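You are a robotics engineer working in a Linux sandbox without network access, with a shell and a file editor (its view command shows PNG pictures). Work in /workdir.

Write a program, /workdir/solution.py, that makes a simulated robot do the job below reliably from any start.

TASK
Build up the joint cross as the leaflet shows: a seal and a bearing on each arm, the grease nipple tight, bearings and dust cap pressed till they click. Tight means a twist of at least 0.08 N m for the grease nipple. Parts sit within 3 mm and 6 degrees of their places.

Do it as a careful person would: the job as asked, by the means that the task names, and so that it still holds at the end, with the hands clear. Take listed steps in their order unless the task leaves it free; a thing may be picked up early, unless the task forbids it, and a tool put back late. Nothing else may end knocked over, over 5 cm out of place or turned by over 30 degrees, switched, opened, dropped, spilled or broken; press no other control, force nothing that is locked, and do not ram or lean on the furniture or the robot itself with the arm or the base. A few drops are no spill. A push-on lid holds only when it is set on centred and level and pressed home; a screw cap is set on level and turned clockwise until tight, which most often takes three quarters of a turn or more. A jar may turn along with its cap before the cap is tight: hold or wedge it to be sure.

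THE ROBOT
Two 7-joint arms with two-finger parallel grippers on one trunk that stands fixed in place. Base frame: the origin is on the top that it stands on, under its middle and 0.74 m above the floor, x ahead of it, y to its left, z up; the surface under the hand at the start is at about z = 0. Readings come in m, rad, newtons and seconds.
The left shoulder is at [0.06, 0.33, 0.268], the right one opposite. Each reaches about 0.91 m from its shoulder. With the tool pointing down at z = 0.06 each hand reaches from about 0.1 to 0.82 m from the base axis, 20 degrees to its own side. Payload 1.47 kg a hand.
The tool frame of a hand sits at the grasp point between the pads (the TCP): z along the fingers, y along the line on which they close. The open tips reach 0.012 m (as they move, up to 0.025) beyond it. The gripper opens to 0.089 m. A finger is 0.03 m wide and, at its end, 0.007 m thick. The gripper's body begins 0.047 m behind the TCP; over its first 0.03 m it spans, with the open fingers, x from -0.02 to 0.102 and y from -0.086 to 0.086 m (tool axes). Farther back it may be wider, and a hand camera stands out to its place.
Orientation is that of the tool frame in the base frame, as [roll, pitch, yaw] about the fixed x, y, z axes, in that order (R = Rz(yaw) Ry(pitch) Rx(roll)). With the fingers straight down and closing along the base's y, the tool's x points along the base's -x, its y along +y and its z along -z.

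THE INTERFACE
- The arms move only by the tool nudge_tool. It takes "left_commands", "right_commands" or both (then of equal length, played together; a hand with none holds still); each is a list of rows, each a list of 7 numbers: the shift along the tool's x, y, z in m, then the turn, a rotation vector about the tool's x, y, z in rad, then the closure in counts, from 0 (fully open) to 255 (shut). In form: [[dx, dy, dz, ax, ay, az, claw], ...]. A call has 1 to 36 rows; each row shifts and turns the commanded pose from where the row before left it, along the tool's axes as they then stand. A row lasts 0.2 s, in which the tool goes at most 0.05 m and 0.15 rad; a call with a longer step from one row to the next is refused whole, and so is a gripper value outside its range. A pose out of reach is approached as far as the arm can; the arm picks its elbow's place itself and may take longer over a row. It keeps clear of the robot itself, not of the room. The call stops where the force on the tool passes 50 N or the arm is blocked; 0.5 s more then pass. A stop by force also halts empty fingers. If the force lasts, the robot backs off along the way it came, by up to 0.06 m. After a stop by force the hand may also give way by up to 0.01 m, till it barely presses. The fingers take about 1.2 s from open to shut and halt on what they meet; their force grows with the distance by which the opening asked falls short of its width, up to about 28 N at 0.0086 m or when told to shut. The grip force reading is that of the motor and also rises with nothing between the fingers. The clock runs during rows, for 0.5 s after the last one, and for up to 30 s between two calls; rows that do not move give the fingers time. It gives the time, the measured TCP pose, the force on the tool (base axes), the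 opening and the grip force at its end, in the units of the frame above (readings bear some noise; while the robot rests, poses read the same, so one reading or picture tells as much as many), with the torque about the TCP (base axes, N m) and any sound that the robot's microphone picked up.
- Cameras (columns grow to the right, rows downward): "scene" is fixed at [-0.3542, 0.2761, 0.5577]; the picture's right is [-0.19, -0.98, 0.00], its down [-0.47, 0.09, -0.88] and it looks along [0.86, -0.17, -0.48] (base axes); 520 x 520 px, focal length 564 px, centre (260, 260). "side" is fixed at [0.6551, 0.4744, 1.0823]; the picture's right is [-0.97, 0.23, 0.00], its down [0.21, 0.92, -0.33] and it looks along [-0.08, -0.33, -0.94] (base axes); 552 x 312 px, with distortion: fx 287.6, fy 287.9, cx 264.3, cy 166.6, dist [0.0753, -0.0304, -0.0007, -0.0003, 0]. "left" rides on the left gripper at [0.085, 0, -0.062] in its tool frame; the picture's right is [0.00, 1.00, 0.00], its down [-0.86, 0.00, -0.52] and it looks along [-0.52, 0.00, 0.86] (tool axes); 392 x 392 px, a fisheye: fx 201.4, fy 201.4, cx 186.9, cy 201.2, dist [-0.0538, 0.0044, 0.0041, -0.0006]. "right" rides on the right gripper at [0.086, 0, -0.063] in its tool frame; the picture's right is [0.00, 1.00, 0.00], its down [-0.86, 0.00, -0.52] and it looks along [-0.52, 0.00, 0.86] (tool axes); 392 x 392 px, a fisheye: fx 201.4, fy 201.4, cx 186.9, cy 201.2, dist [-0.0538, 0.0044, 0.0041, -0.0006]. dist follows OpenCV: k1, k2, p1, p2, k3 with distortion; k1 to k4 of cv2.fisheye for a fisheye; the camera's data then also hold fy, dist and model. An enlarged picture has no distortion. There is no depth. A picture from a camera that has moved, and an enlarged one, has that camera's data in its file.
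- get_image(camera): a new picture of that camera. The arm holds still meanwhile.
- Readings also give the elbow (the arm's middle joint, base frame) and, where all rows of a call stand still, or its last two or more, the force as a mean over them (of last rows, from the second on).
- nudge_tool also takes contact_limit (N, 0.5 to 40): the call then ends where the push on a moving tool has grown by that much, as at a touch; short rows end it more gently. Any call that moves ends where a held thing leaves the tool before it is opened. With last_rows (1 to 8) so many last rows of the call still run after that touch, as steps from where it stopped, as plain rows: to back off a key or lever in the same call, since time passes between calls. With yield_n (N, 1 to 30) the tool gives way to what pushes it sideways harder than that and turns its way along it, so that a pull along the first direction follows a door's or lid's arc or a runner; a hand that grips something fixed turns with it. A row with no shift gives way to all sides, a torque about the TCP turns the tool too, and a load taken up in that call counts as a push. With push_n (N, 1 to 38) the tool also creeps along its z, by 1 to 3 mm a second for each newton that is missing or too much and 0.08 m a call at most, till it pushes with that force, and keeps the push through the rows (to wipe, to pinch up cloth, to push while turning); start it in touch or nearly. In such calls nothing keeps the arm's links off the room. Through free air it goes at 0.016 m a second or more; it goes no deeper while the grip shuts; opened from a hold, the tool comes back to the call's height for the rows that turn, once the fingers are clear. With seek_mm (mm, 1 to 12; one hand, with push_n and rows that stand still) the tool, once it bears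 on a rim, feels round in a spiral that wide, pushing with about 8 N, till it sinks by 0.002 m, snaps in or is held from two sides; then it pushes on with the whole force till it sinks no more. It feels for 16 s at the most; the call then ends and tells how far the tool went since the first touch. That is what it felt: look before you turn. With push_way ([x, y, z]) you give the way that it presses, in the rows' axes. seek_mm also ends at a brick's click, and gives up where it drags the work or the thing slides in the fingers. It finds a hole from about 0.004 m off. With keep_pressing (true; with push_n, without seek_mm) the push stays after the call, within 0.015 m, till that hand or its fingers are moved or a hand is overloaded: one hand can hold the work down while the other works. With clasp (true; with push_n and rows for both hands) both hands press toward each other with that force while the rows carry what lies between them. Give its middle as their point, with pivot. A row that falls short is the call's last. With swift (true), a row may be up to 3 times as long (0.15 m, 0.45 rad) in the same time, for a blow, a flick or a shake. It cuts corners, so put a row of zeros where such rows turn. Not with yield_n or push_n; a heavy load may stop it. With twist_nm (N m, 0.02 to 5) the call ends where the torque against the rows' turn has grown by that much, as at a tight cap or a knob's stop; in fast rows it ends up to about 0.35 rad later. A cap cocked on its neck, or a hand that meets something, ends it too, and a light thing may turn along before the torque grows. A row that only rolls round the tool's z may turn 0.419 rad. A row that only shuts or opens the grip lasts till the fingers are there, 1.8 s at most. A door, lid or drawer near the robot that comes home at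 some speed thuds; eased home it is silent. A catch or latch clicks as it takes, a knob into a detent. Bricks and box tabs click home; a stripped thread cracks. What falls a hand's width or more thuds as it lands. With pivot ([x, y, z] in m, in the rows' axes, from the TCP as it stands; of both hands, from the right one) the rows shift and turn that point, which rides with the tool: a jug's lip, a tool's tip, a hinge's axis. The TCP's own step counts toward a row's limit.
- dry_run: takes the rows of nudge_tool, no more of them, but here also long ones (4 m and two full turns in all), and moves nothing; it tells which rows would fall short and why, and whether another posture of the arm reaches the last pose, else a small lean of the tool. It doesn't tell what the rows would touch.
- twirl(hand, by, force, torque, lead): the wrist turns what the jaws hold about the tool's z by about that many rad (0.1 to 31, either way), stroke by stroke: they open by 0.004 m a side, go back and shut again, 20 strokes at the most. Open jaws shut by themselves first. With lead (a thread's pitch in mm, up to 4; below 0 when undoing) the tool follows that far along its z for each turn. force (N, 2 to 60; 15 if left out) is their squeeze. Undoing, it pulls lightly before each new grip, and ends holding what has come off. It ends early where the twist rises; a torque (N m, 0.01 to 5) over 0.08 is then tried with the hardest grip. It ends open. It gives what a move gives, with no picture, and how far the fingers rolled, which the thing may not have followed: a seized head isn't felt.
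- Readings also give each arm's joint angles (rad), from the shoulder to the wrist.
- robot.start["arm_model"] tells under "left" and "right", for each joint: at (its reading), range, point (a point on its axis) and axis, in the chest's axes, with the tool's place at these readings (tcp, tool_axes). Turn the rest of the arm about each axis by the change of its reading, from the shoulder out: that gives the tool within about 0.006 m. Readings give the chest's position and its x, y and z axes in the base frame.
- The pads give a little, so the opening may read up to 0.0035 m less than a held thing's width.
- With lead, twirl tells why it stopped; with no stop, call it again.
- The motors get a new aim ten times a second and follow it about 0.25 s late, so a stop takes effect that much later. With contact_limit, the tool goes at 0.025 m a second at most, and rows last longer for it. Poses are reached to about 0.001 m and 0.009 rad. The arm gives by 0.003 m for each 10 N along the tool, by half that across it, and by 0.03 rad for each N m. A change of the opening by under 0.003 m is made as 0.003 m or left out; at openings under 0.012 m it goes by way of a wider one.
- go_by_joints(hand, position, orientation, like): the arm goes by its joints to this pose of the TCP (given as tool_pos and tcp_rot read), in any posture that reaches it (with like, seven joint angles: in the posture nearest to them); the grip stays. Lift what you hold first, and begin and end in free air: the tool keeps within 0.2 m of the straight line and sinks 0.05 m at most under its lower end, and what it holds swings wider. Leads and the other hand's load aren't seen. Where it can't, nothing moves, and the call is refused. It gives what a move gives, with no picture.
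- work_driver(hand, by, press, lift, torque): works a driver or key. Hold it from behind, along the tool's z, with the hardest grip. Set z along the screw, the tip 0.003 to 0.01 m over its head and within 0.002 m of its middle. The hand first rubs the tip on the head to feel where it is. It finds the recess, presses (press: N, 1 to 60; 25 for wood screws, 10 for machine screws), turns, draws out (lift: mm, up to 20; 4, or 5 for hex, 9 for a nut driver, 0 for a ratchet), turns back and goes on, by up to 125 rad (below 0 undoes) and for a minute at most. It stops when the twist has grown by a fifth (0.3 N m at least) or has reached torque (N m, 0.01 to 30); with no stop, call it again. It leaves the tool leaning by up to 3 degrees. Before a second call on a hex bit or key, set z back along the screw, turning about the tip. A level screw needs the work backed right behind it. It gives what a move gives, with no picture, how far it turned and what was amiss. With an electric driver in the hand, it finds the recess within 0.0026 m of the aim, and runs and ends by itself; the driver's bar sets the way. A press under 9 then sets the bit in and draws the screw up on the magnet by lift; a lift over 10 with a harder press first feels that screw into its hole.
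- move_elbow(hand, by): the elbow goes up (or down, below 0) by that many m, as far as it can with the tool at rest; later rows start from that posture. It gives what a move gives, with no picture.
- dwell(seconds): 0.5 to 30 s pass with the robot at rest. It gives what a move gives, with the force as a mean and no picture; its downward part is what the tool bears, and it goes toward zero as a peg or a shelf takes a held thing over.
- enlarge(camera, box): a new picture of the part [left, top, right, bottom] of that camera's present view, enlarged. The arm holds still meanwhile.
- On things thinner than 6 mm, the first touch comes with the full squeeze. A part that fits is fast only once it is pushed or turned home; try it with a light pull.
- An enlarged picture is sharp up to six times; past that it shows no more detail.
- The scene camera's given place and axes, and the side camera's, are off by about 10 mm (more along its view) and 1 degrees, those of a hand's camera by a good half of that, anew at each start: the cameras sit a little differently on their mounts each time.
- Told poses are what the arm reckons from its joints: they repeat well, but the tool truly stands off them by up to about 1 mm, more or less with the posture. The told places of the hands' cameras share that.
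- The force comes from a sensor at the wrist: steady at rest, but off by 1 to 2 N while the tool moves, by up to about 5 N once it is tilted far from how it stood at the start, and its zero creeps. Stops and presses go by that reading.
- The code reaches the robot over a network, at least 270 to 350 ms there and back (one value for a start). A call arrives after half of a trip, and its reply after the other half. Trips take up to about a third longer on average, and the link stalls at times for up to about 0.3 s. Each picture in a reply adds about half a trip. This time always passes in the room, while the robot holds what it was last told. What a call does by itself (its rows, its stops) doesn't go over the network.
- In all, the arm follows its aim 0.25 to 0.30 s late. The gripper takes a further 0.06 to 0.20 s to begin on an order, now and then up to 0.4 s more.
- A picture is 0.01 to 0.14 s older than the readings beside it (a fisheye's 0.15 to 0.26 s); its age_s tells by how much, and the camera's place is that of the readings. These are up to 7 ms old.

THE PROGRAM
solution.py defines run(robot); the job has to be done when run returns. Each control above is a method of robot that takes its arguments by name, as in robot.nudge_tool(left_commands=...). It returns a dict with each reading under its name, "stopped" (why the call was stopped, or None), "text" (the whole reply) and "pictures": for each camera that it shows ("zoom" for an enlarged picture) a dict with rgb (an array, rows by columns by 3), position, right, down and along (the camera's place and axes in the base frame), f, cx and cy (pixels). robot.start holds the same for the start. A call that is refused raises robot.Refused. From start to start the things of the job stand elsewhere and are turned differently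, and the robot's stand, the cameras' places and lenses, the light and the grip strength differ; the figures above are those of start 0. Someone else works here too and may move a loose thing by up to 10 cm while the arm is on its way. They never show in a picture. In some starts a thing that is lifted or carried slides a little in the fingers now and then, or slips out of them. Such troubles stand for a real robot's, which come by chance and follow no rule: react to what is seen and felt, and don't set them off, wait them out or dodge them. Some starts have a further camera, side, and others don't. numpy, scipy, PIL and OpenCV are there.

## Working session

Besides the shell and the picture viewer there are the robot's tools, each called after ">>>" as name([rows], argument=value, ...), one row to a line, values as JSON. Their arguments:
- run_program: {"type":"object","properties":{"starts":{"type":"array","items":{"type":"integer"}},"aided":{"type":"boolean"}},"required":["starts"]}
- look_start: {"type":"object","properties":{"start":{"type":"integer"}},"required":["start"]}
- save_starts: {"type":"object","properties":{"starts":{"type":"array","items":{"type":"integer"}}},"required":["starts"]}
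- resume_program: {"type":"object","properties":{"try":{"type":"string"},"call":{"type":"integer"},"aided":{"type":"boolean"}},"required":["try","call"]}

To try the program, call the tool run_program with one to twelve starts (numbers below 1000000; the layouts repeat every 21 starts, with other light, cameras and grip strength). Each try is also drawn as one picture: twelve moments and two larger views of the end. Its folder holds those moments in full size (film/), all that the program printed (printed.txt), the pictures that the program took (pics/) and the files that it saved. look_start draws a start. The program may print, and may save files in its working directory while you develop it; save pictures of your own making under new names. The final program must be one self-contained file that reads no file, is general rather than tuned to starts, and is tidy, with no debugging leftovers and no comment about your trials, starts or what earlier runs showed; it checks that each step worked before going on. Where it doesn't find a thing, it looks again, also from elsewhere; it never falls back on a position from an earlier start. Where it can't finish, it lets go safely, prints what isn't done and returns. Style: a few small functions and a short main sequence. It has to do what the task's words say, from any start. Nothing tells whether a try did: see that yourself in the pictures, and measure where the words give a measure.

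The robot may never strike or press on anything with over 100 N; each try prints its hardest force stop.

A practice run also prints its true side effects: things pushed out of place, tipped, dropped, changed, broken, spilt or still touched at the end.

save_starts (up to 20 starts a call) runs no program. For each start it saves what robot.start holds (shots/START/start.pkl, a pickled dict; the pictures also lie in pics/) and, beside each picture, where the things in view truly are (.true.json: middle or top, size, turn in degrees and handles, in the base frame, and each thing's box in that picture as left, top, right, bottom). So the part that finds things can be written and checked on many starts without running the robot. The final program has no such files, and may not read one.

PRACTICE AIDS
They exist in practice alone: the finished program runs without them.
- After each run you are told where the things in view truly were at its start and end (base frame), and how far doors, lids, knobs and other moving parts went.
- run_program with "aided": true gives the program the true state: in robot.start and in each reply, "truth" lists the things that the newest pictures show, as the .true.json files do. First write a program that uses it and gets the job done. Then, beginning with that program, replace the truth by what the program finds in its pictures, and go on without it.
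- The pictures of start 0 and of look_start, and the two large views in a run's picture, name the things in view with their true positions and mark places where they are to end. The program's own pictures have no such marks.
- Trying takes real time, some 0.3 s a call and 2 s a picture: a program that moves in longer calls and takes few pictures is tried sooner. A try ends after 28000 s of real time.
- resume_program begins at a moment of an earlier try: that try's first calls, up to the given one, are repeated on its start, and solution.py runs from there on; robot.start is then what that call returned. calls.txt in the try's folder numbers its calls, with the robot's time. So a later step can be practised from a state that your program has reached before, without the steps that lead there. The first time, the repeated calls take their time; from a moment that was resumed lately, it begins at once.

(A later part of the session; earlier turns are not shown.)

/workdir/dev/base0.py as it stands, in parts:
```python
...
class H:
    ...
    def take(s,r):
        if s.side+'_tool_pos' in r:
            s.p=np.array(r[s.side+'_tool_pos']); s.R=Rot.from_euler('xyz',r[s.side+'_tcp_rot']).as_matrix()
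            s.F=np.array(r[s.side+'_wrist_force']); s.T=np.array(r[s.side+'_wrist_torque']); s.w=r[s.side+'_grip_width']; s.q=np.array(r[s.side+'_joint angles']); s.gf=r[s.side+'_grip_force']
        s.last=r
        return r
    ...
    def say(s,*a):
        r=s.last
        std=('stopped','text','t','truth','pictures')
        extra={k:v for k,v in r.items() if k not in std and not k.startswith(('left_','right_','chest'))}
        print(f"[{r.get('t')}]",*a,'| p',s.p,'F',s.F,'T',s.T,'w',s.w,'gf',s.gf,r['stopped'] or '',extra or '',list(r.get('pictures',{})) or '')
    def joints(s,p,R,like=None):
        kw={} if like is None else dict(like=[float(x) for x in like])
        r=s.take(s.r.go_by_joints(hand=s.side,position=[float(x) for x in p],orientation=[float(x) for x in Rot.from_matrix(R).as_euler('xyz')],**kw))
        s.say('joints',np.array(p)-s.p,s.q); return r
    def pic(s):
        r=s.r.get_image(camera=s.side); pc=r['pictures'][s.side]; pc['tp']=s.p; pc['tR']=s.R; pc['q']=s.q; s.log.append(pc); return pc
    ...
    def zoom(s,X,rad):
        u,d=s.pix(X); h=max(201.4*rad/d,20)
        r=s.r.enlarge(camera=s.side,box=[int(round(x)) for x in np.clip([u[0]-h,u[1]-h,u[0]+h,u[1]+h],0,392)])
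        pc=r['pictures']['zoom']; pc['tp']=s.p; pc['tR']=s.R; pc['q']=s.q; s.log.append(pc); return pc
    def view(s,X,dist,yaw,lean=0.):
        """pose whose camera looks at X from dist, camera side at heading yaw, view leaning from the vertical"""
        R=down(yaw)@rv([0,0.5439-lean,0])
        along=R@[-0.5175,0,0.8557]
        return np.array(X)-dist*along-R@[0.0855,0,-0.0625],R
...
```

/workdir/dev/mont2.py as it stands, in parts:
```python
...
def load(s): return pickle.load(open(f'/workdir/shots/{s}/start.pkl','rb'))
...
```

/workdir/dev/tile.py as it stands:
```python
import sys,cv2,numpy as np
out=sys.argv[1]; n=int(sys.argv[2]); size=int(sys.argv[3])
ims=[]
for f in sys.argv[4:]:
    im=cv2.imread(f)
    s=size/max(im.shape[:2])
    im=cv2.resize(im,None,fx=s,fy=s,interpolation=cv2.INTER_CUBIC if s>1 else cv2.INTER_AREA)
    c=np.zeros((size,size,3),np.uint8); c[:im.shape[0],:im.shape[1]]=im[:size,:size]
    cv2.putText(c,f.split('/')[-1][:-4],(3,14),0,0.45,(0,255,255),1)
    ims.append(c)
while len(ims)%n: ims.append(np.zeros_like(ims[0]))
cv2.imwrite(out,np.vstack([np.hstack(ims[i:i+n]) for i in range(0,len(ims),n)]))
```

>>> run_program(starts=[0], aided=true)

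```text
start 0: the program ran to its end; ended at 44 s after 35 calls; force stops 0; side effects: pressed on next lathe with the arm or base; picture: runs/003_start0/film.png
truly, at the start (base frame, m): red seal middle [0.627, -0.019, 0.037], turned -162.0 degrees; red seal middle [0.532, -0.051, 0.037], turned -162.0 degrees; red seal middle [0.879, 0.231, 0.037], turned -171.0 degrees; red seal middle [0.78, 0.216, 0.037], turned -171.0 degrees; needle bearing middle [0.65, -0.091, 0.038], turned -162.0 degrees; needle bearing middle [0.555, -0.122, 0.038], turned -162.0 degrees; needle bearing middle [0.891, 0.157, 0.038], turned -171.0 degrees; needle bearing middle [0.792, 0.142, 0.038], turned -171.0 degrees; grease nipple middle [0.139, 0.018, 0.009], turned 79.0 degrees; yellow dust cap middle [0.116, 0.051, 0.034], turned -95.0 degrees; leaflet middle [0.553, -0.318, 0.133], turned 179.0 degrees; nipple holder middle [0.14, 0.049, 0.017], turned 175.0 degrees; bearing cradle middle [0.592, -0.073, 0.008], turned -162.0 degrees
truly, at the end (base frame, m): red seal middle [0.627, -0.019, 0.037], turned -162.0 degrees; red seal middle [0.532, -0.051, 0.037], turned -162.0 degrees; red seal middle [0.879, 0.231, 0.037], turned -171.0 degrees; red seal middle [0.78, 0.216, 0.037], turned -171.0 degrees; needle bearing middle [0.65, -0.091, 0.038], turned -162.0 degrees; needle bearing middle [0.555, -0.122, 0.038], turned -162.0 degrees; needle bearing middle [0.891, 0.157, 0.038], turned -171.0 degrees; needle bearing middle [0.792, 0.142, 0.038], turned -171.0 degrees; grease nipple middle [0.139, 0.018, 0.009], turned 79.0 degrees; yellow dust cap middle [0.116, 0.051, 0.034], turned -95.0 degrees; nipple holder middle [0.14, 0.049, 0.017],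 turned 175.0 degrees; leaflet middle [0.553, -0.318, 0.133], turned 179.0 degrees
[26.5] move [ 0.0001  0.0005 -0.0008] [0.0071 0.0056 0.0009] | p [0.3199 0.0023 0.234 ] F [ 0.   0.3 -0.1] T [-0.05  0.    0.  ] w 0.0887 gf 0.0  {"left joints allow a turn about the tool's z of": [3.316, -3.491], 'hardest press of base, trunk or arm so far': '153 N', 'stops so far': 1} 
{'position': array([ 0.3188, -0.0789,  0.3004]), 'right': array([-1.    ,  0.0039, -0.0053]), 'down': array([0.001 , 0.8804, 0.4743]), 'along': array([ 0.0066,  0.4743, -0.8804]), 'f': 376.4, 'cx': 194.3, 'cy': 193.7, 'age_s': 0.213, 'tp': array([0.3199, 0.0023, 0.234 ]), 'tR': array([[-0.0012, -1.    ,  0.0055],
       [-0.9987,  0.0009, -0.051 ],
       [ 0.051 , -0.0056, -0.9987]]), 'q': array([-0.48 ,  1.354,  2.047,  2.14 , -1.133,  1.785,  0.199])}
[30.8] move [ 0.     -0.0006 -0.0003] [ 0.0016 -0.005   0.0036] | p [0.3    0.1006 0.2503] F [ 0.3 -0.2 -0.1] T [0.03 0.05 0.  ] w 0.0887 gf 0.0  {"left joints allow a turn about the tool's z of": [1.92, -5.411], 'hardest press of base, trunk or arm so far': '153 N', 'stops so far': 1} 
[34.1] move [ 0.     -0.0006  0.0015] [-0.0051  0.0056 -0.0032] | p [0.139  0.0362 0.1162] F [-0.1  0.4  0. ] T [-0.07 -0.01  0.  ] w 0.0887 gf 0.0  {"left joints allow a turn about the tool's z of": [0.698, -6.283], 'hardest press of base, trunk or arm so far': '153 N', 'stops so far': 1} 
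[37.3] move [ 0.003  -0.0094 -0.0151] [-0.0005  0.0021 -0.862 ] | p [0.1382 0.0274 0.1071] F [0.3 0.4 0. ] T [-0.07  0.04  0.01] w 0.0887 gf 0.1  {'left hand out of reach, approached as far as the arm can': 'row 6 (row 6: joint 2, 7 at its end (1 is at the shoulder); short by 0.003 m and 0.07 rad)', "left joints allow a turn about the tool's z of": [0.0, -6.109], 'hardest press of base, trunk or arm so far': '153 N', 'stops so far': 1} 
[39.5] move [ 0.0331 -0.0097 -0.0218] [-0.1535  0.3413 -0.8446] | p [0.1371 0.0277 0.1077] F [0.1 0.1 0. ] T [-0.02  0.02  0.  ] w 0.0887 gf 0.0  {'left hand out of reach, approached as far as the arm can': 'row 1 (row 1: joint 2, 7 at its end (1 is at the shoulder); short by 0.007 m and 0.122 rad)', "left joints allow a turn about the tool's z of": [0.0, -6.109], 'hardest press of base, trunk or arm so far': '153 N', 'stops so far': 1} 
[42.6] move [-0.0001 -0.0004 -0.    ] [-0.0021  0.0055 -0.0031] | p [0.1391 0.0337 0.0906] F [0.6 0.3 0. ] T [-0.04  0.09 -0.01] w 0.0887 gf 0.0  {"left joints allow a turn about the tool's z of": [0.524, -5.585], 'hardest press of base, trunk or arm so far': '153 N', 'stops so far': 1}
```

```bash
cd /workdir; head -c 3500 runs/003_start0/printed.txt; cat runs/003_start0/calls.txt | head -8 | cut -c1-300; ls runs/003_start0 runs/003_start0/pics | head -30 | tr '\n' ' '; python3 dev/tile.py dev/t.png 4 450 $(ls runs/003_start0/pics/*zoom*.png)
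```

```text
[1.9] move [-0.1003 -0.1429  0.0039] [ 0.0112 -0.005  -0.009 ] | p [ 0.3503 -0.1571  0.3761] F [ 0.1 -0.1  0.2] T [0.02 0.02 0.01] w 0.0887 gf 0.1 stopped in row 3 (right hand): the arm was blocked (forearm on something outside); the commanded pose is now the measured one {"right joints allow a turn about the tool's z of": [6.283, -0.524], 'the right forearm leant on something, up to 167 N': '', 'hardest press of base, trunk or arm so far': '153 N', 'stops so far': 1, 'stopped in row 3 (right hand)': 'the arm was blocked (forearm on something outside); the commanded pose is now the measured one'} 
[3.8] move [0.0012 0.0003 0.0001] [0.0004 0.0029 0.0056] | p [0.2755 0.0397 0.2315] F [ 0.2 -0.1  0.1] T [0.01 0.04 0.  ] w 0.0887 gf 0.2  {"left joints allow a turn about the tool's z of": [1.745, -6.109], 'hardest press of base, trunk or arm so far': '153 N', 'stops so far': 1} 
t: 3.8
left_tool_pos: [0.2755, 0.0397, 0.2315]
left_tcp_rot: [3.142, -0.001, 3.136]
left_wrist_force: [0.2, -0.1, 0.1]
left_wrist_torque: [0.01, 0.04, 0.0]
left_grip_width: 0.0887
left_grip_force: 0.2
left_joint angles: [1.042, -0.367, -0.101, 2.395, -0.038, 1.115, -2.182]
left_elbow: [0.036, 0.3811, 0.5599]
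right_tool_pos: [0.3503, -0.1572, 0.3762]
right_tcp_rot: [-3.131, -0.005, -3.133]
right_wrist_force: [-0.2, 0.0, 0.3]
right_wrist_torque: [0.01, -0.04, 0.01]
right_grip_width: 0.0887
right_grip_force: 0.1
right_joint angles: [0.576, -0.45, -0.026, 2.046, -0.017, 1.555, -2.597]
right_elbow: [-0.007, -0.375, 0.555]
left joints allow a turn about the tool's z of: [1.745, -6.109]
chest position: [0.0001, 0.0, 0.2679]
chest axes: [[1.0, 0.0, 0.0], [0.0, 1.0, 0.0], [0.0, 0.0, 1.0]]
hardest press of base, trunk or arm so far: 153 N
stops so far: 1
{'position': array([0.1905, 0.0417, 0.2939]), 'right': array([ 0.0036,  1.    , -0.0002]), 'down': array([ 0.857 , -0.003 ,  0.5152]), 'along': array([ 0.5152, -0.002 , -0.857 ]), 'f': 376.0, 'cx': 194.3, 'cy': 195.1, 'age_s': 0.23, 'tp': array([0.2755, 0.0397, 0.2315]), 'tR': array([[-1.    ,  0.0056, -0.001 ],
       [ 0.0056,  1.    , -0.0004],
       [ 0.001 , -0.0004, -1.    ]]), 'q': array([ 1.042, -0.367, -0.101,  2.395, -0.038,  1.115, -2.182])}
[6.5] move [-0.0011  0.0001 -0.0005] [ 0.0032  0.0009 -0.0051] | p [0.3465 0.0399 0.2361] F [ 0.1  0.  -0.2] T [-0.01  0.01  0.01] w 0.0887 gf 0.0  {"left joints allow a turn about the tool's z of": [0.349, -5.585], 'hardest press of base, trunk or arm so far': '153 N', 'stops so far': 1} 
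t: 6.5
left_tool_pos: [0.3465, 0.0399, 0.2361]
left_tcp_rot: [-3.138, -0.443, -3.138]
left_wrist_force: [0.1, 0.0, -0.2]
left_wrist_torque: [-0.01, 0.01, 0.01]
left_grip_width: 0.0887
left_grip_force: 0.0
left_joint angles: [0.955, 0.073, -0.328, 1.925, 0.281, 1.517, -2.583]
left_elbow: [0.1151, 0.282, 0.557]
right_tool_pos: [0.3504, -0.1571, 0.3762]
right_tcp_rot: [-3.131, -0.005, -3.133]
right_wrist_force: [-0.1, 0.1, 0.1]
right_wrist_torque: [-0.01, -0.02, 0.0]
right_grip_width: 0.0887
right_grip_force: 0.0
right_joint angles: [0.576, -0.45, -0.026, 2.046, -0.017, 1.555, -2.597]
right_elbow: [-0.007, -0.375, 0.555]
left joints allow a turn about the tool's z of: [0.349, -5.585]
chest position: [0.0001, 0.0, 0.2679]
chest axes: [[1.0, 0.0, 0.0], [0.0, 1.0, 0.0], [0.0, 0.0, 1.0]]
hardest press of base, trunk or arm so far: 153 N
stops so far: 1
{'position': array([0.2955, 0.0411, 0.3285]), 'right': array([-0.0051,  1.    , -0.0007]), 'down': array([0.9949, 0.0052, 0.1002]), 'along': array([ 1 1.9 s nudge_tool
2 3.8 s nudge_tool
3 4.1 s get_image
4 4.6 s enlarge
5 6.5 s nudge_tool
6 6.9 s get_image
7 7.4 s enlarge
8 12.8 s nudge_tool
runs/003_start0: calls.txt film film.png log.pkl pics printed.txt solution.py  runs/003_start0/pics: 000_left.json 000_left.png 000_right.json 000_right.png 000_scene.json 000_scene.png 000_side.json 000_side.png 003_left.json 003_left.png 004_zoom.json 004_zoom.png 007_left.json 007_left.png 008_zoom.json 008_zoom.png 011_left.json 011_left.png 012_zoom.json 012_zoom.png 
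```

View /workdir/runs/003_start0/film.png

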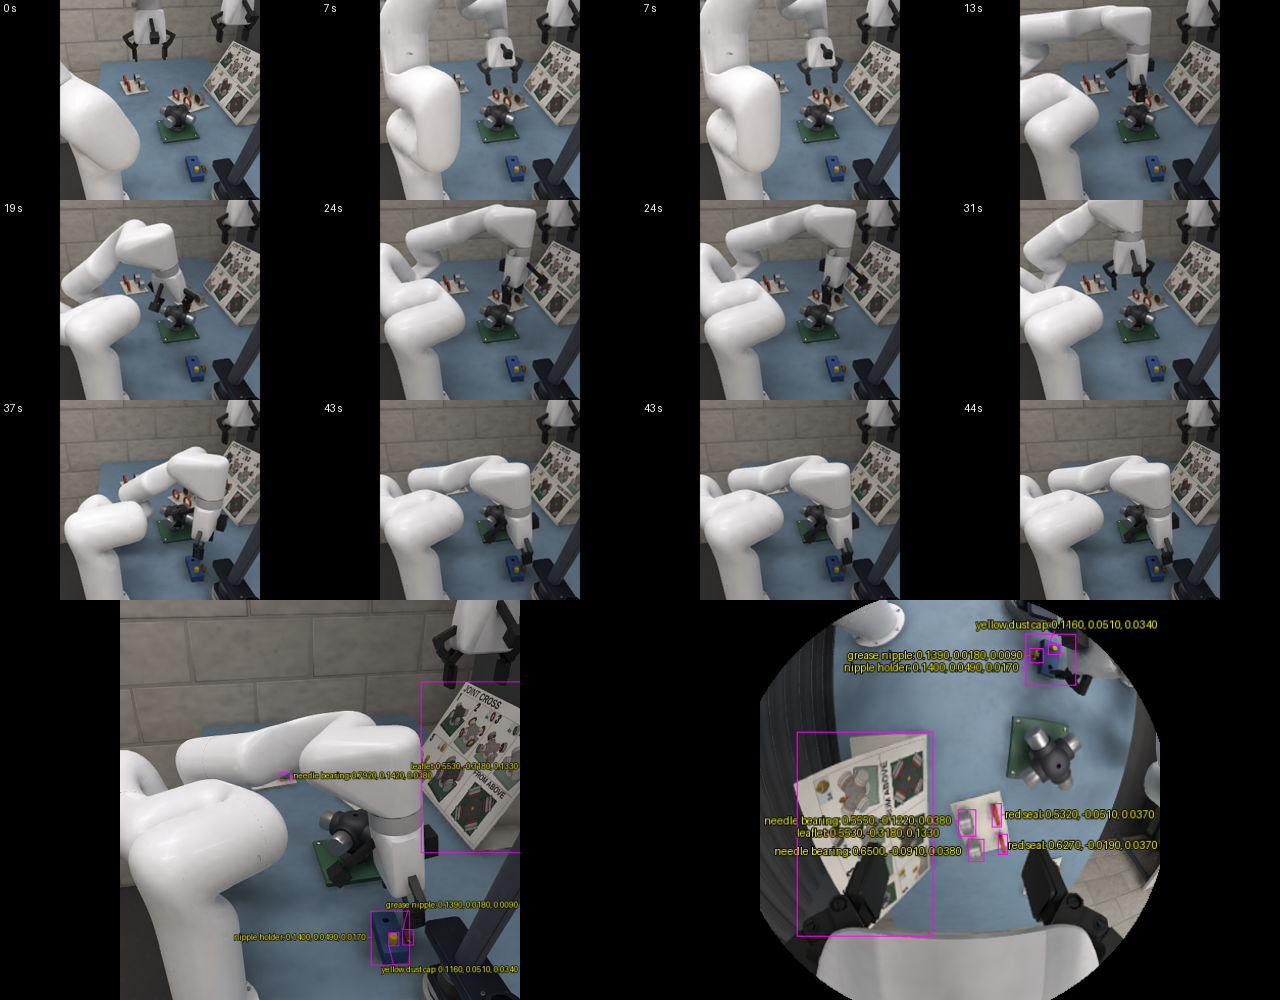

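View /workdir/dev/t.png

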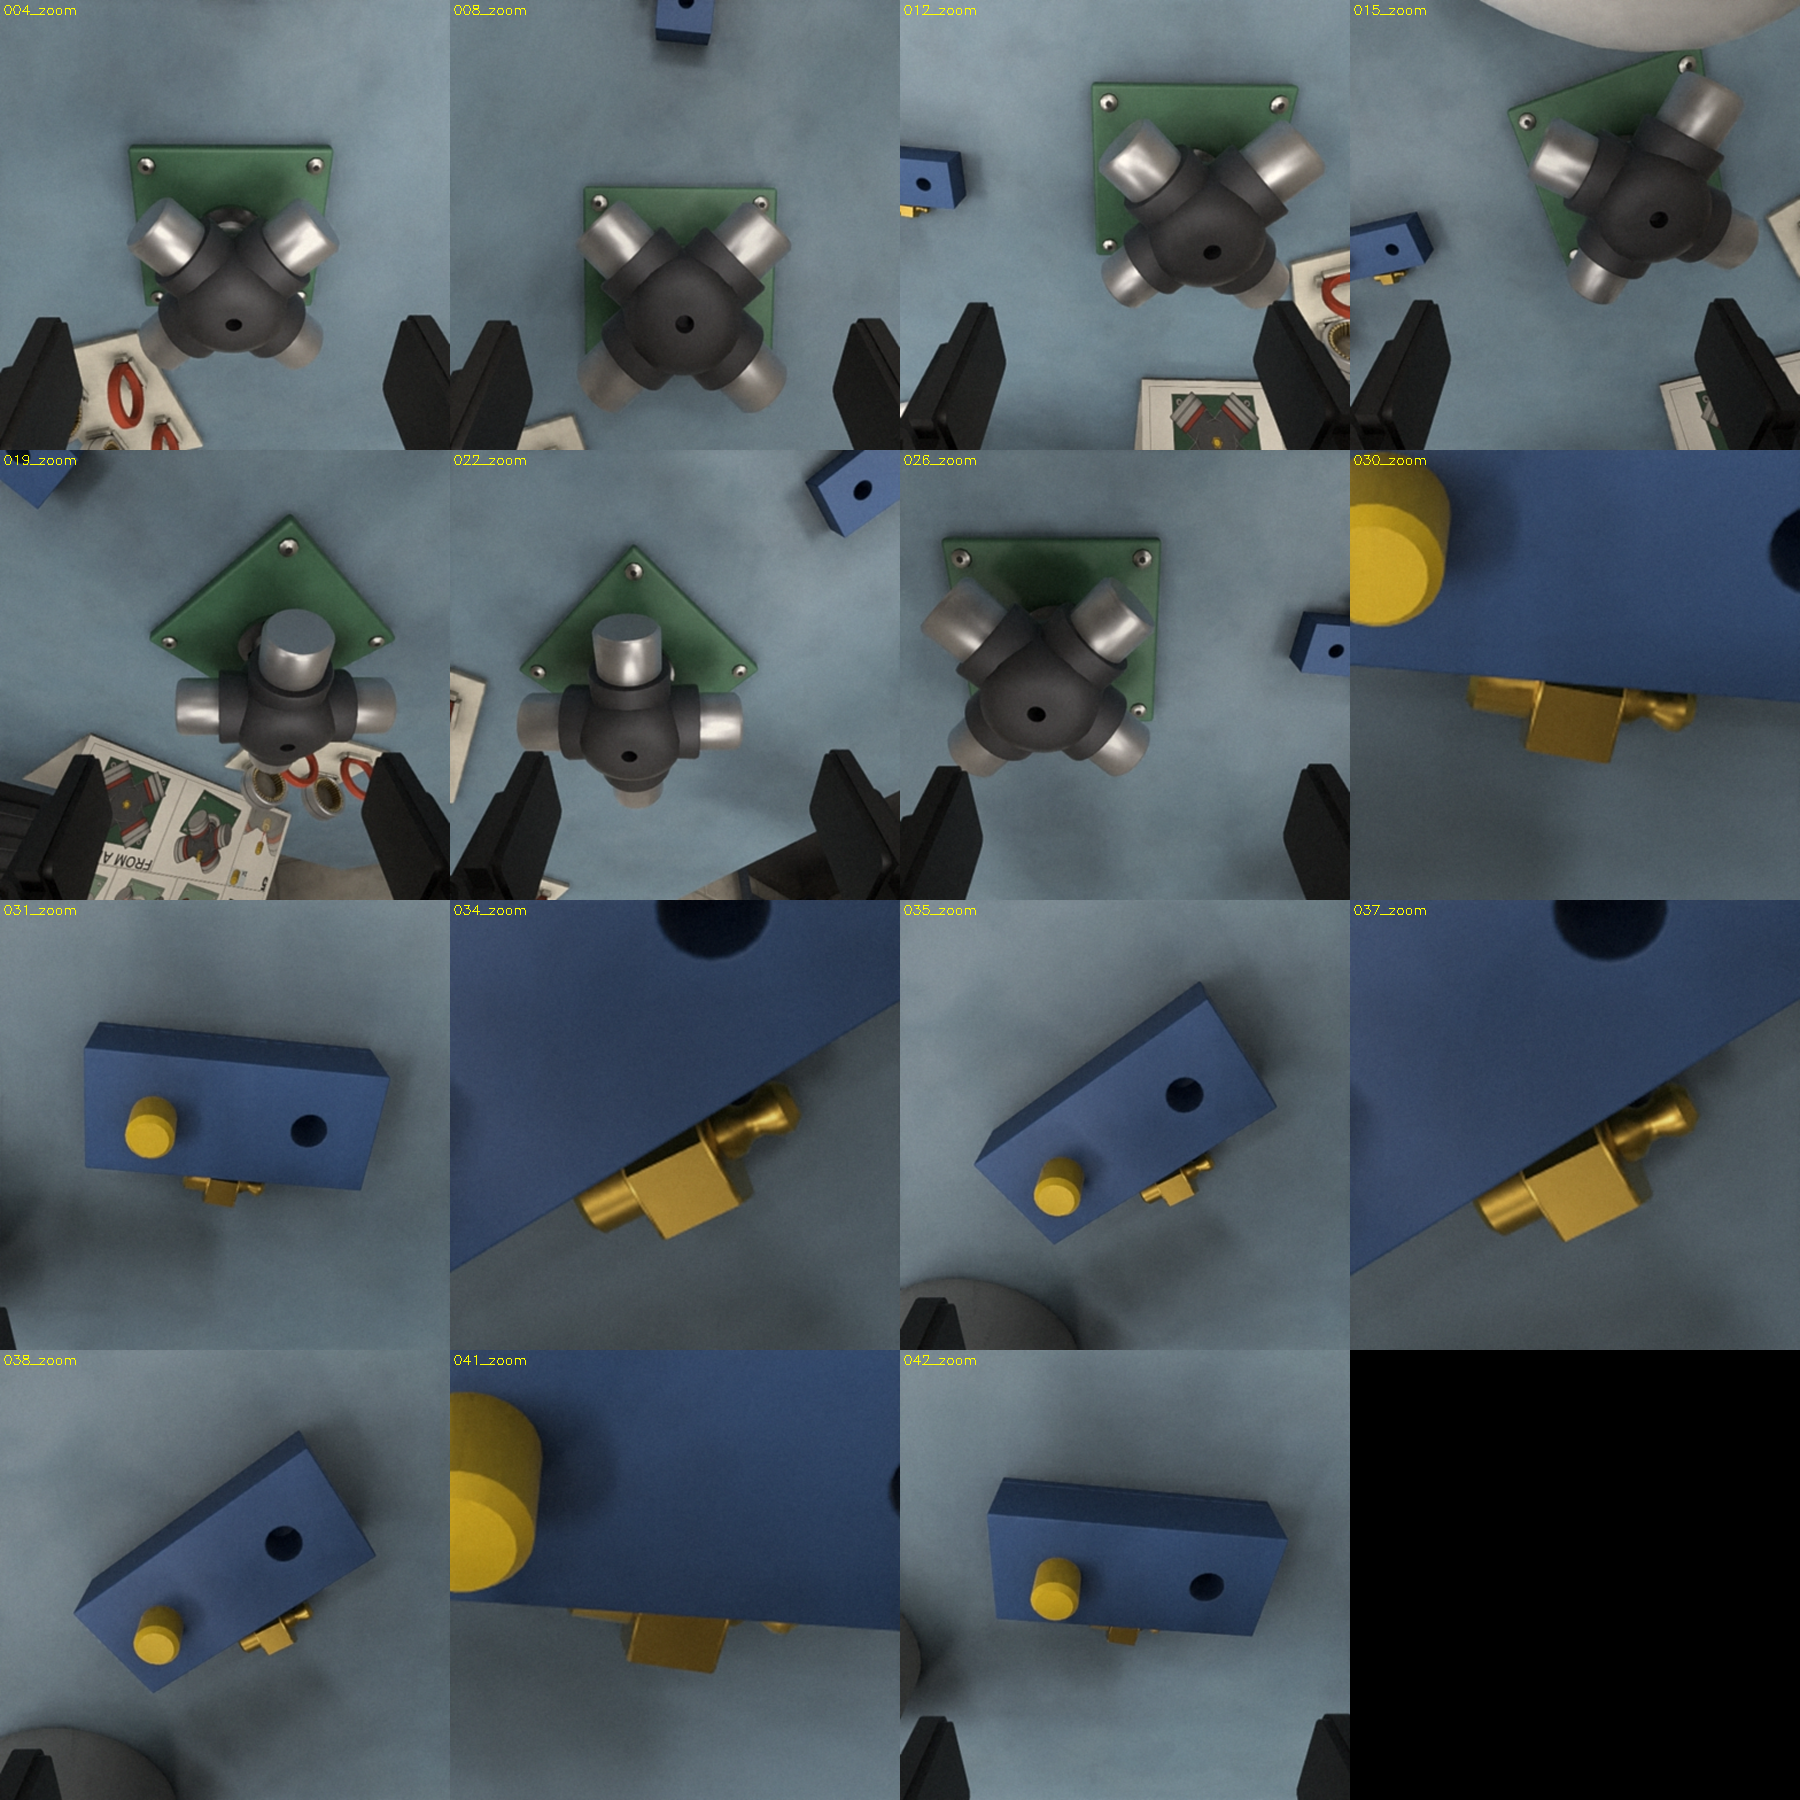

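```bash
cd /workdir
cat > dev/fit0.py <<'E'
import numpy as np, cv2, pickle
from scipy.spatial.transform import Rotation as Rot
from scipy.optimize import least_squares
from scipy.ndimage import map_coordinates
np.set_printoptions(precision=4,suppress=True,linewidth=160)
def rv(v): return Rot.from_rotvec(v).as_matrix()
def proj(pc,X,m=np.zeros(6)):
    R=np.array([pc['right'],pc['down'],pc['along']]).T@rv(m[3:6]); p=pc['position']+pc['tR']@m[:3]
    v=(X-p)@R
    f=pc['f']*(1+(m[6] if len(m)>6 else 0))
    if pc.get('model')=='fisheye':
        r=np.hypot(v[:,0],v[:,1]); th=np.arctan2(r,v[:,2]); k=pc['dist']
        td=th*(1+k[0]*th**2+k[1]*th**4+k[2]*th**6+k[3]*th**8)
        return np.array([pc['cx'],pc['cy']])+f*(td/r)[:,None]*v[:,:2]-0.5
    return np.array([pc['cx'],pc['cy']])+f*v[:,:2]/v[:,2:]-0.5
E
cat > /tmp/a.py <<'E'
import sys; sys.path.insert(0,'/workdir/dev')
from fit0 import *
log=pickle.load(open('runs/003_start0/log.pkl','rb'))
for pc in log:
    R=np.array([pc['right'],pc['down'],pc['along']]).T
    print(pc['tR'].T@(pc['position']-pc['tp']), Rot.from_matrix(pc['tR'].T@R).as_rotvec(), pc['f'],pc['cx'],pc['cy'])
Z=log[1:14:2]
s=450/392
# rough clicks (tile coords): hole, then screws
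cl=[{'h':(234,324),'--':(146,165),'-+':(316,165)},
{'h':(684-450,324),'--':(600-450,203),'-+':(761-450,203)},
{'h':(1212-900,252),'-+':(1108-900,102),'++':(1280-900,104),'--':(1108-900,245)},
{'h':(1658-1350,219),'-+':(1527-1350,121),'++':(1687-1350,65)},
{'h':(288,747-450),'-+':(289,547-450),'--':(169,642-450),'++':(377,642-450)},
{'h':(629-450,756-450),'--':(634-450,571-450),'+-':(538-450,671-450),'-+':(739-450,670-450)},
{'h':(1036-900,714-450),'+-':(961-900,558-450),'--':(1143-900,558-450),'-+':(1138-900,711-450)}]
def res(x):
    c=x[:2]; yaw=x[2]; a,zs,zh=x[3:6]; m=x[6:]
    out=[]
    for pc,d in zip(Z,cl):
        for k,u in d.items():
            P=np.array([0,0,zh]) if k=='h' else np.array([a*(1 if k[0]=='+' else -1),a*(1 if k[1]=='+' else -1),zs])
            out+=list(proj(pc,(rv([0,0,yaw])@P+[*c,0])[None],m)[0]-((np.array(u)+.5)/s-.5))
    return np.r_[out,m[:3]/0.01,m[3:]/0.02]
r=least_squares(res,[0.32,0.04,0,0.06,0.012,0.12]+[0]*6)
print(r.x,r.fun.round(1))
E
python3 /tmp/a.py
```

```text
[ 0.0851  0.0015 -0.0622] [-0.4256 -0.4239  1.527 ] 201.4 186.9 201.2
[ 0.0851  0.0015 -0.0623] [-0.4254 -0.4243  1.5268] 376.0 194.3 195.1
[ 0.0856  0.0011 -0.0617] [-0.4275 -0.4235  1.5283] 201.4 186.9 201.2
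[ 0.0857  0.0012 -0.0616] [-0.4277 -0.4238  1.5281] 376.0 194.3 197.7
[ 0.0862  0.0001 -0.0623] [-0.423  -0.4241  1.5264] 201.4 186.9 201.2
[ 0.0861  0.0001 -0.0625] [-0.4226 -0.4233  1.5256] 309.7 193.1 196.3
[ 0.086  -0.0006 -0.0625] [-0.4231 -0.4201  1.5305] 201.4 186.9 201.2
[ 0.0859 -0.0007 -0.0626] [-0.4232 -0.4193  1.5308] 305.1 187.0 195.1
[ 0.0856  0.0005 -0.0625] [-0.4246 -0.4248  1.5308] 201.4 186.9 201.2
[ 0.0856  0.0006 -0.0625] [-0.4239 -0.4252  1.531 ] 311.8 199.2 197.5
[ 0.0849  0.001  -0.0627] [-0.4249 -0.4286  1.5289] 201.4 186.9 201.2
[ 0.085   0.0012 -0.0626] [-0.4246 -0.4286  1.5297] 310.7 198.0 195.1
[ 0.0845  0.0004 -0.0623] [-0.427  -0.4273  1.5303] 201.4 186.9 201.2
[ 0.0845  0.0007 -0.0622] [-0.427  -0.4277  1.5313] 376.4 194.3 193.7
[ 0.0868 -0.0001 -0.0628] [-0.4264 -0.4265  1.5247] 1462.3 198.7 182.6
[ 0.0868 -0.0001 -0.0628] [-0.4263 -0.4266  1.5242] 521.8 193.9 235.7
[ 0.086  -0.0012 -0.062 ] [-0.4245 -0.4239  1.528 ] 1433.7 143.4 226.6
[ 0.086  -0.0001 -0.0617] [-0.4234 -0.4265  1.5364] 476.7 219.9 243.1
[ 0.0862 -0.0006 -0.0621] [-0.4247 -0.426   1.528 ] 1433.7 136.2 234.2
[ 0.0862 -0.0006 -0.0621] [-0.4247 -0.4262  1.5279] 477.1 216.9 244.4
[ 0.0859  0.0003 -0.0619] [-0.4239 -0.4264  1.5295] 1314.5 198.4 193.6
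[ 0.0858  0.0004 -0.0619] [-0.4237 -0.427   1.5295] 409.6 194.2 230.2
[ 0.3682  0.0459 -0.0035  0.0602  0.018   0.1127  0.0067 -0.0048 -0.0063 -0.0039  0.0136 -0.0003] [-0.9  1.2 -0.6  1.4 -0.8  1.7  0.2  0.1 -1.2 -0.7  0.3  0.6  0.5 -0.2  0.4 -0.4  0.4 -0.4  1.1 -0.3 -0.5  0.3 -0.9 -0.8  0.  -0.9 -0.8 -0.3 -0.5  0.1 -0.6
 -0.4 -0.6 -0.9  0.7 -0.1  0.5  0.2  0.2 -0.2  1.3  0.8  0.6 -0.5  0.8 -0.2 -0.   0.5  0.5 -1.2  0.7 -0.5 -0.6 -0.2  0.7 -0. ]
```

```bash
cd /workdir; cat > dev/kin0.py <<'E'
class Kin:
    def __init__(s,start,side):
        m=start['arm_model'][side]; c=np.array(start['chest position'])
        s.at=np.array(m['at']); s.lim=np.array(m['range']); s.pt=np.array(m['point'])+c
        s.ax=np.array(m['axis']); s.ax/=np.linalg.norm(s.ax,axis=1)[:,None]
        s.tcp=np.array(m['tcp'])+c; u,_,v=np.linalg.svd(np.array(m['tool_axes']).T); s.R0=u@v
    def frames(s,q):
        R=np.eye(3); t=np.zeros(3); out=[]
        for i in range(7):
            Ri=rv(s.ax[i]*(q[i]-s.at[i])); t=t+R@(s.pt[i]-Ri@s.pt[i]); R=R@Ri; out.append((R,t))
        return out
    def fk(s,q):
        R,t=s.frames(q)[-1]; return R@s.tcp+t,R@s.R0
    def ik(s,p,R,q0,w=np.array([1,1,.02,1,1,1,1.])):
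        q=np.array(q0,float)
        for it in range(200):
            fr=s.frames(q); pp,RR=fr[-1][0]@s.tcp+fr[-1][1],fr[-1][0]@s.R0
            e=np.r_[p-pp,Rot.from_matrix(R@RR.T).as_rotvec()*.3]
            if np.linalg.norm(e)<1e-6: break
            J=np.array([np.r_[np.cross(F@a,pp-(F@c+t)),F@a*.3] for (F,t),a,c in zip(fr,s.ax,s.pt)]).T*w
            d=w*(J.T@np.linalg.solve(J@J.T+1e-5*np.eye(6),e)); d*=min(1,.3/abs(d).max())
            q=np.clip(q+d,s.lim[:,0]+.02,s.lim[:,1]-.02)
        return q,np.linalg.norm(e)
def goto(h,k,p,R,q0=None):
    best=None
    for dq in (0,2,-2,4,-4):
        qq=np.array(h.q if q0 is None else q0,float); qq[2]=0; qq[4]=0; qq[6]=np.clip(qq[6]+dq,-3,3)
        q,e=k.ik(np.array(p),R,qq)
        if best is None or e<best[1]-1e-5: best=(q,e)
    print('ik',best)
    return h.joints(p,R,best[0])
E
cat > dev/e2.py <<'E'
def run(robot):
    L=H(robot,'left'); K=Kin(robot.start,'left')
    C=np.array([0.368,0.046,0.07])
    first=True
    for yaw,lean,d in ((np.pi,0.54,0.22),(np.pi,0.0,0.22),(np.pi/2,0.54,0.22),(np.pi/4,0.3,0.22),(np.pi*0.75,0.9,0.22),(0,0.5,0.22),(-np.pi*0.25,0.8,0.22),(np.pi*1.5,0.5,0.22),(np.pi*1.25,1.1,0.22),(np.pi*.75,1.3,0.2)):
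        p,R=L.view(C,d,yaw,lean)
        try: r=goto(L,K,p,R)
        except robot.Refused as e: print('refused',e); continue
        if first:
            print(r['text']); print(robot.get_image(camera='left')['text']); first=False
        for i in range(2):
            L.take(robot.dwell(seconds=0.5)); L.say('dwell',p-L.p,K.fk(L.q)[0]-L.p)
        L.pic(); z=L.zoom(C,0.105); z=L.zoom(C+[0,0,0.03],0.05)
        for c in ('scene','side'):
            pc=robot.get_image(camera=c)['pictures'][c]; pc['q']=L.q; pc['cam']=c; L.log.append(pc)
    pickle.dump(L.log,open('log.pkl','wb'))
E
cat dev/base0.py dev/kin0.py dev/e2.py > solution.py
```

```text
(no output)
```

>>> run_program(starts=[0])

```text
start 0: the program ran to its end; ended at 81 s after 81 calls; force stops 0; side effects: none; picture: runs/004_start0/film.png
truly, at the start (base frame, m): red seal middle [0.627, -0.019, 0.037], turned -162.0 degrees; red seal middle [0.532, -0.051, 0.037], turned -162.0 degrees; red seal middle [0.879, 0.231, 0.037], turned -171.0 degrees; red seal middle [0.78, 0.216, 0.037], turned -171.0 degrees; needle bearing middle [0.65, -0.091, 0.038], turned -162.0 degrees; needle bearing middle [0.555, -0.122, 0.038], turned -162.0 degrees; needle bearing middle [0.891, 0.157, 0.038], turned -171.0 degrees; needle bearing middle [0.792, 0.142, 0.038], turned -171.0 degrees; grease nipple middle [0.139, 0.018, 0.009], turned 79.0 degrees; yellow dust cap middle [0.116, 0.051, 0.034], turned -95.0 degrees; leaflet middle [0.553, -0.318, 0.133], turned 179.0 degrees; nipple holder middle [0.14, 0.049, 0.017], turned 175.0 degrees; bearing cradle middle [0.592, -0.073, 0.008], turned -162.0 degrees
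truly, at the end (base frame, m): red seal middle [0.627, -0.019, 0.037], turned -162.0 degrees; red seal middle [0.532, -0.051, 0.037], turned -162.0 degrees; red seal middle [0.879, 0.231, 0.037], turned -171.0 degrees; red seal middle [0.78, 0.216, 0.037], turned -171.0 degrees; needle bearing middle [0.65, -0.091, 0.038], turned -162.0 degrees; needle bearing middle [0.555, -0.122, 0.038], turned -162.0 degrees; needle bearing middle [0.891, 0.157, 0.038], turned -171.0 degrees; needle bearing middle [0.792, 0.142, 0.038], turned -171.0 degrees; grease nipple middle [0.139, 0.018, 0.009], turned 79.0 degrees; yellow dust cap middle [0.116, 0.051, 0.034], turned -95.0 degrees; nipple holder middle [0.14, 0.049, 0.017], turned 175.0 degrees; bearing cradle middle [0.592, -0.073, 0.008], turned -162.0 degrees; leaflet middle [0.553, -0.318, 0.133], turned 179.0 degrees

[48.0] dwell [ 0.0005 -0.0001  0.0002] [ 0.0002 -0.0003  0.0003] | p [0.3903 0.0461 0.1967] F [0.2 0.4 0. ] T [-0.07  0.04  0.  ] w 0.0887 gf 0.1   
ik (array([ 0.7539,  0.2694,  0.    ,  1.7945, -0.0081,  1.3336, -0.0288]), np.float64(3.893439354775942e-10))
[52.7] joints [ 0.0002 -0.0002  0.0002] [ 0.712  0.271  0.045  1.794 -0.019  1.335 -0.019] | p [0.4097 0.0043 0.1843] F [ 0.4  0.4 -0.2] T [-0.07  0.06  0.02] w 0.0887 gf 0.0   
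[54.1] dwell [ 0.0002 -0.0003  0.0002] [ 0.0009  0.     -0.0003] | p [0.4097 0.0044 0.1843] F [0.2 0.2 0.2] T [-0.04  0.03  0.  ] w 0.0887 gf 0.0   
[55.4] dwell [ 0.0002 -0.0003  0.0002] [ 0.0009  0.     -0.0003] | p [0.4097 0.0044 0.1843] F [ 0.2  0.1 -0.1] T [-0.02  0.03  0.01] w 0.0887 gf 0.1   
ik (array([ 0.7695, -0.1022,  0.    ,  2.255 ,  0.0386,  0.9585, -0.8232]), np.float64(4.375184245944444e-09))
[60.0] joints [ 0.0008 -0.      0.0001] [ 0.672 -0.103  0.098  2.255  0.047  0.96  -0.833] | p [0.3672 0.0232 0.1968] F [0.4 0.1 0.2] T [-0.02  0.07  0.  ] w 0.0887 gf 0.1   
[61.4] dwell [ 0.0005  0.0002 -0.    ] [-0.0001 -0.0001 -0.0002] | p [0.3675 0.023  0.1969] F [0.2 0.2 0.1] T [-0.02  0.04  0.  ] w 0.0887 gf 0.0   
[62.7] dwell [ 0.0005  0.0002 -0.    ] [-0.0001 -0.0001 -0.0002] | p [0.3675 0.023  0.1969] F [0.5 0.  0.1] T [-0.01  0.07 -0.01] w 0.0887 gf 0.0   
ik (array([ 1.2071,  0.0987,  0.0002,  2.1572, -0.5449,  1.1916, -0.8641]), np.float64(1.1616007059204872e-07))
[67.1] joints [-0.0003 -0.0003 -0.0005] [ 1.161  0.099  0.045  2.155 -0.546  1.196 -0.862] | p [ 0.3043 -0.0177  0.1623] F [0.3 0.1 0.2] T [-0.03  0.05  0.01] w 0.0887 gf 0.0   
[68.4] dwell [-0.0002 -0.0003 -0.0004] [0.0004 0.0003 0.    ] | p [ 0.3042 -0.0177  0.1622] F [0.2 0.  0.3] T [-0.03  0.04  0.01] w 0.0887 gf 0.0   
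[69.8] dwell [-0.0002 -0.0003 -0.0004] [0.0004 0.0003 0.    ] | p [ 0.3042 -0.0177  0.1622] F [0.4 0.  0.1] T [-0.01  0.06  0.02] w 0.0887 gf 0.1   
ik (array([ 0.3777, -0.4802,  0.0021,  3.1391, -0.7616, -0.4046, -2.7245]), np.float64(0.04478979056407822))
[75.6] joints [ 0.0002  0.0002 -0.0001] [ 0.023 -0.461  0.297  3.161 -0.995 -0.522 -2.496] | p [0.3058 0.1078 0.1368] F [ 0.2  0.2 -0.1] T [-0.03  0.03 -0.03] w 0.0887 gf 0.2   
[77.0] dwell [ 0.0003  0.0001 -0.0001] [ 0.0003  0.0002 -0.0003] | p [0.3057 0.1079 0.1368] F [0.3 0.4 0. ] T [-0.05  0.04 -0.04] w 0.0887 gf 0.1   
[78.4] dwell [ 0.0003  0.0001 -0.0001] [ 0.0003  0.0002 -0.0003] | p [0.3057 0.1079 0.1368] F [ 0.4  0.3 -0.1] T [-0.03  0.05 -0.05] w 0.0887 gf 0.0
```

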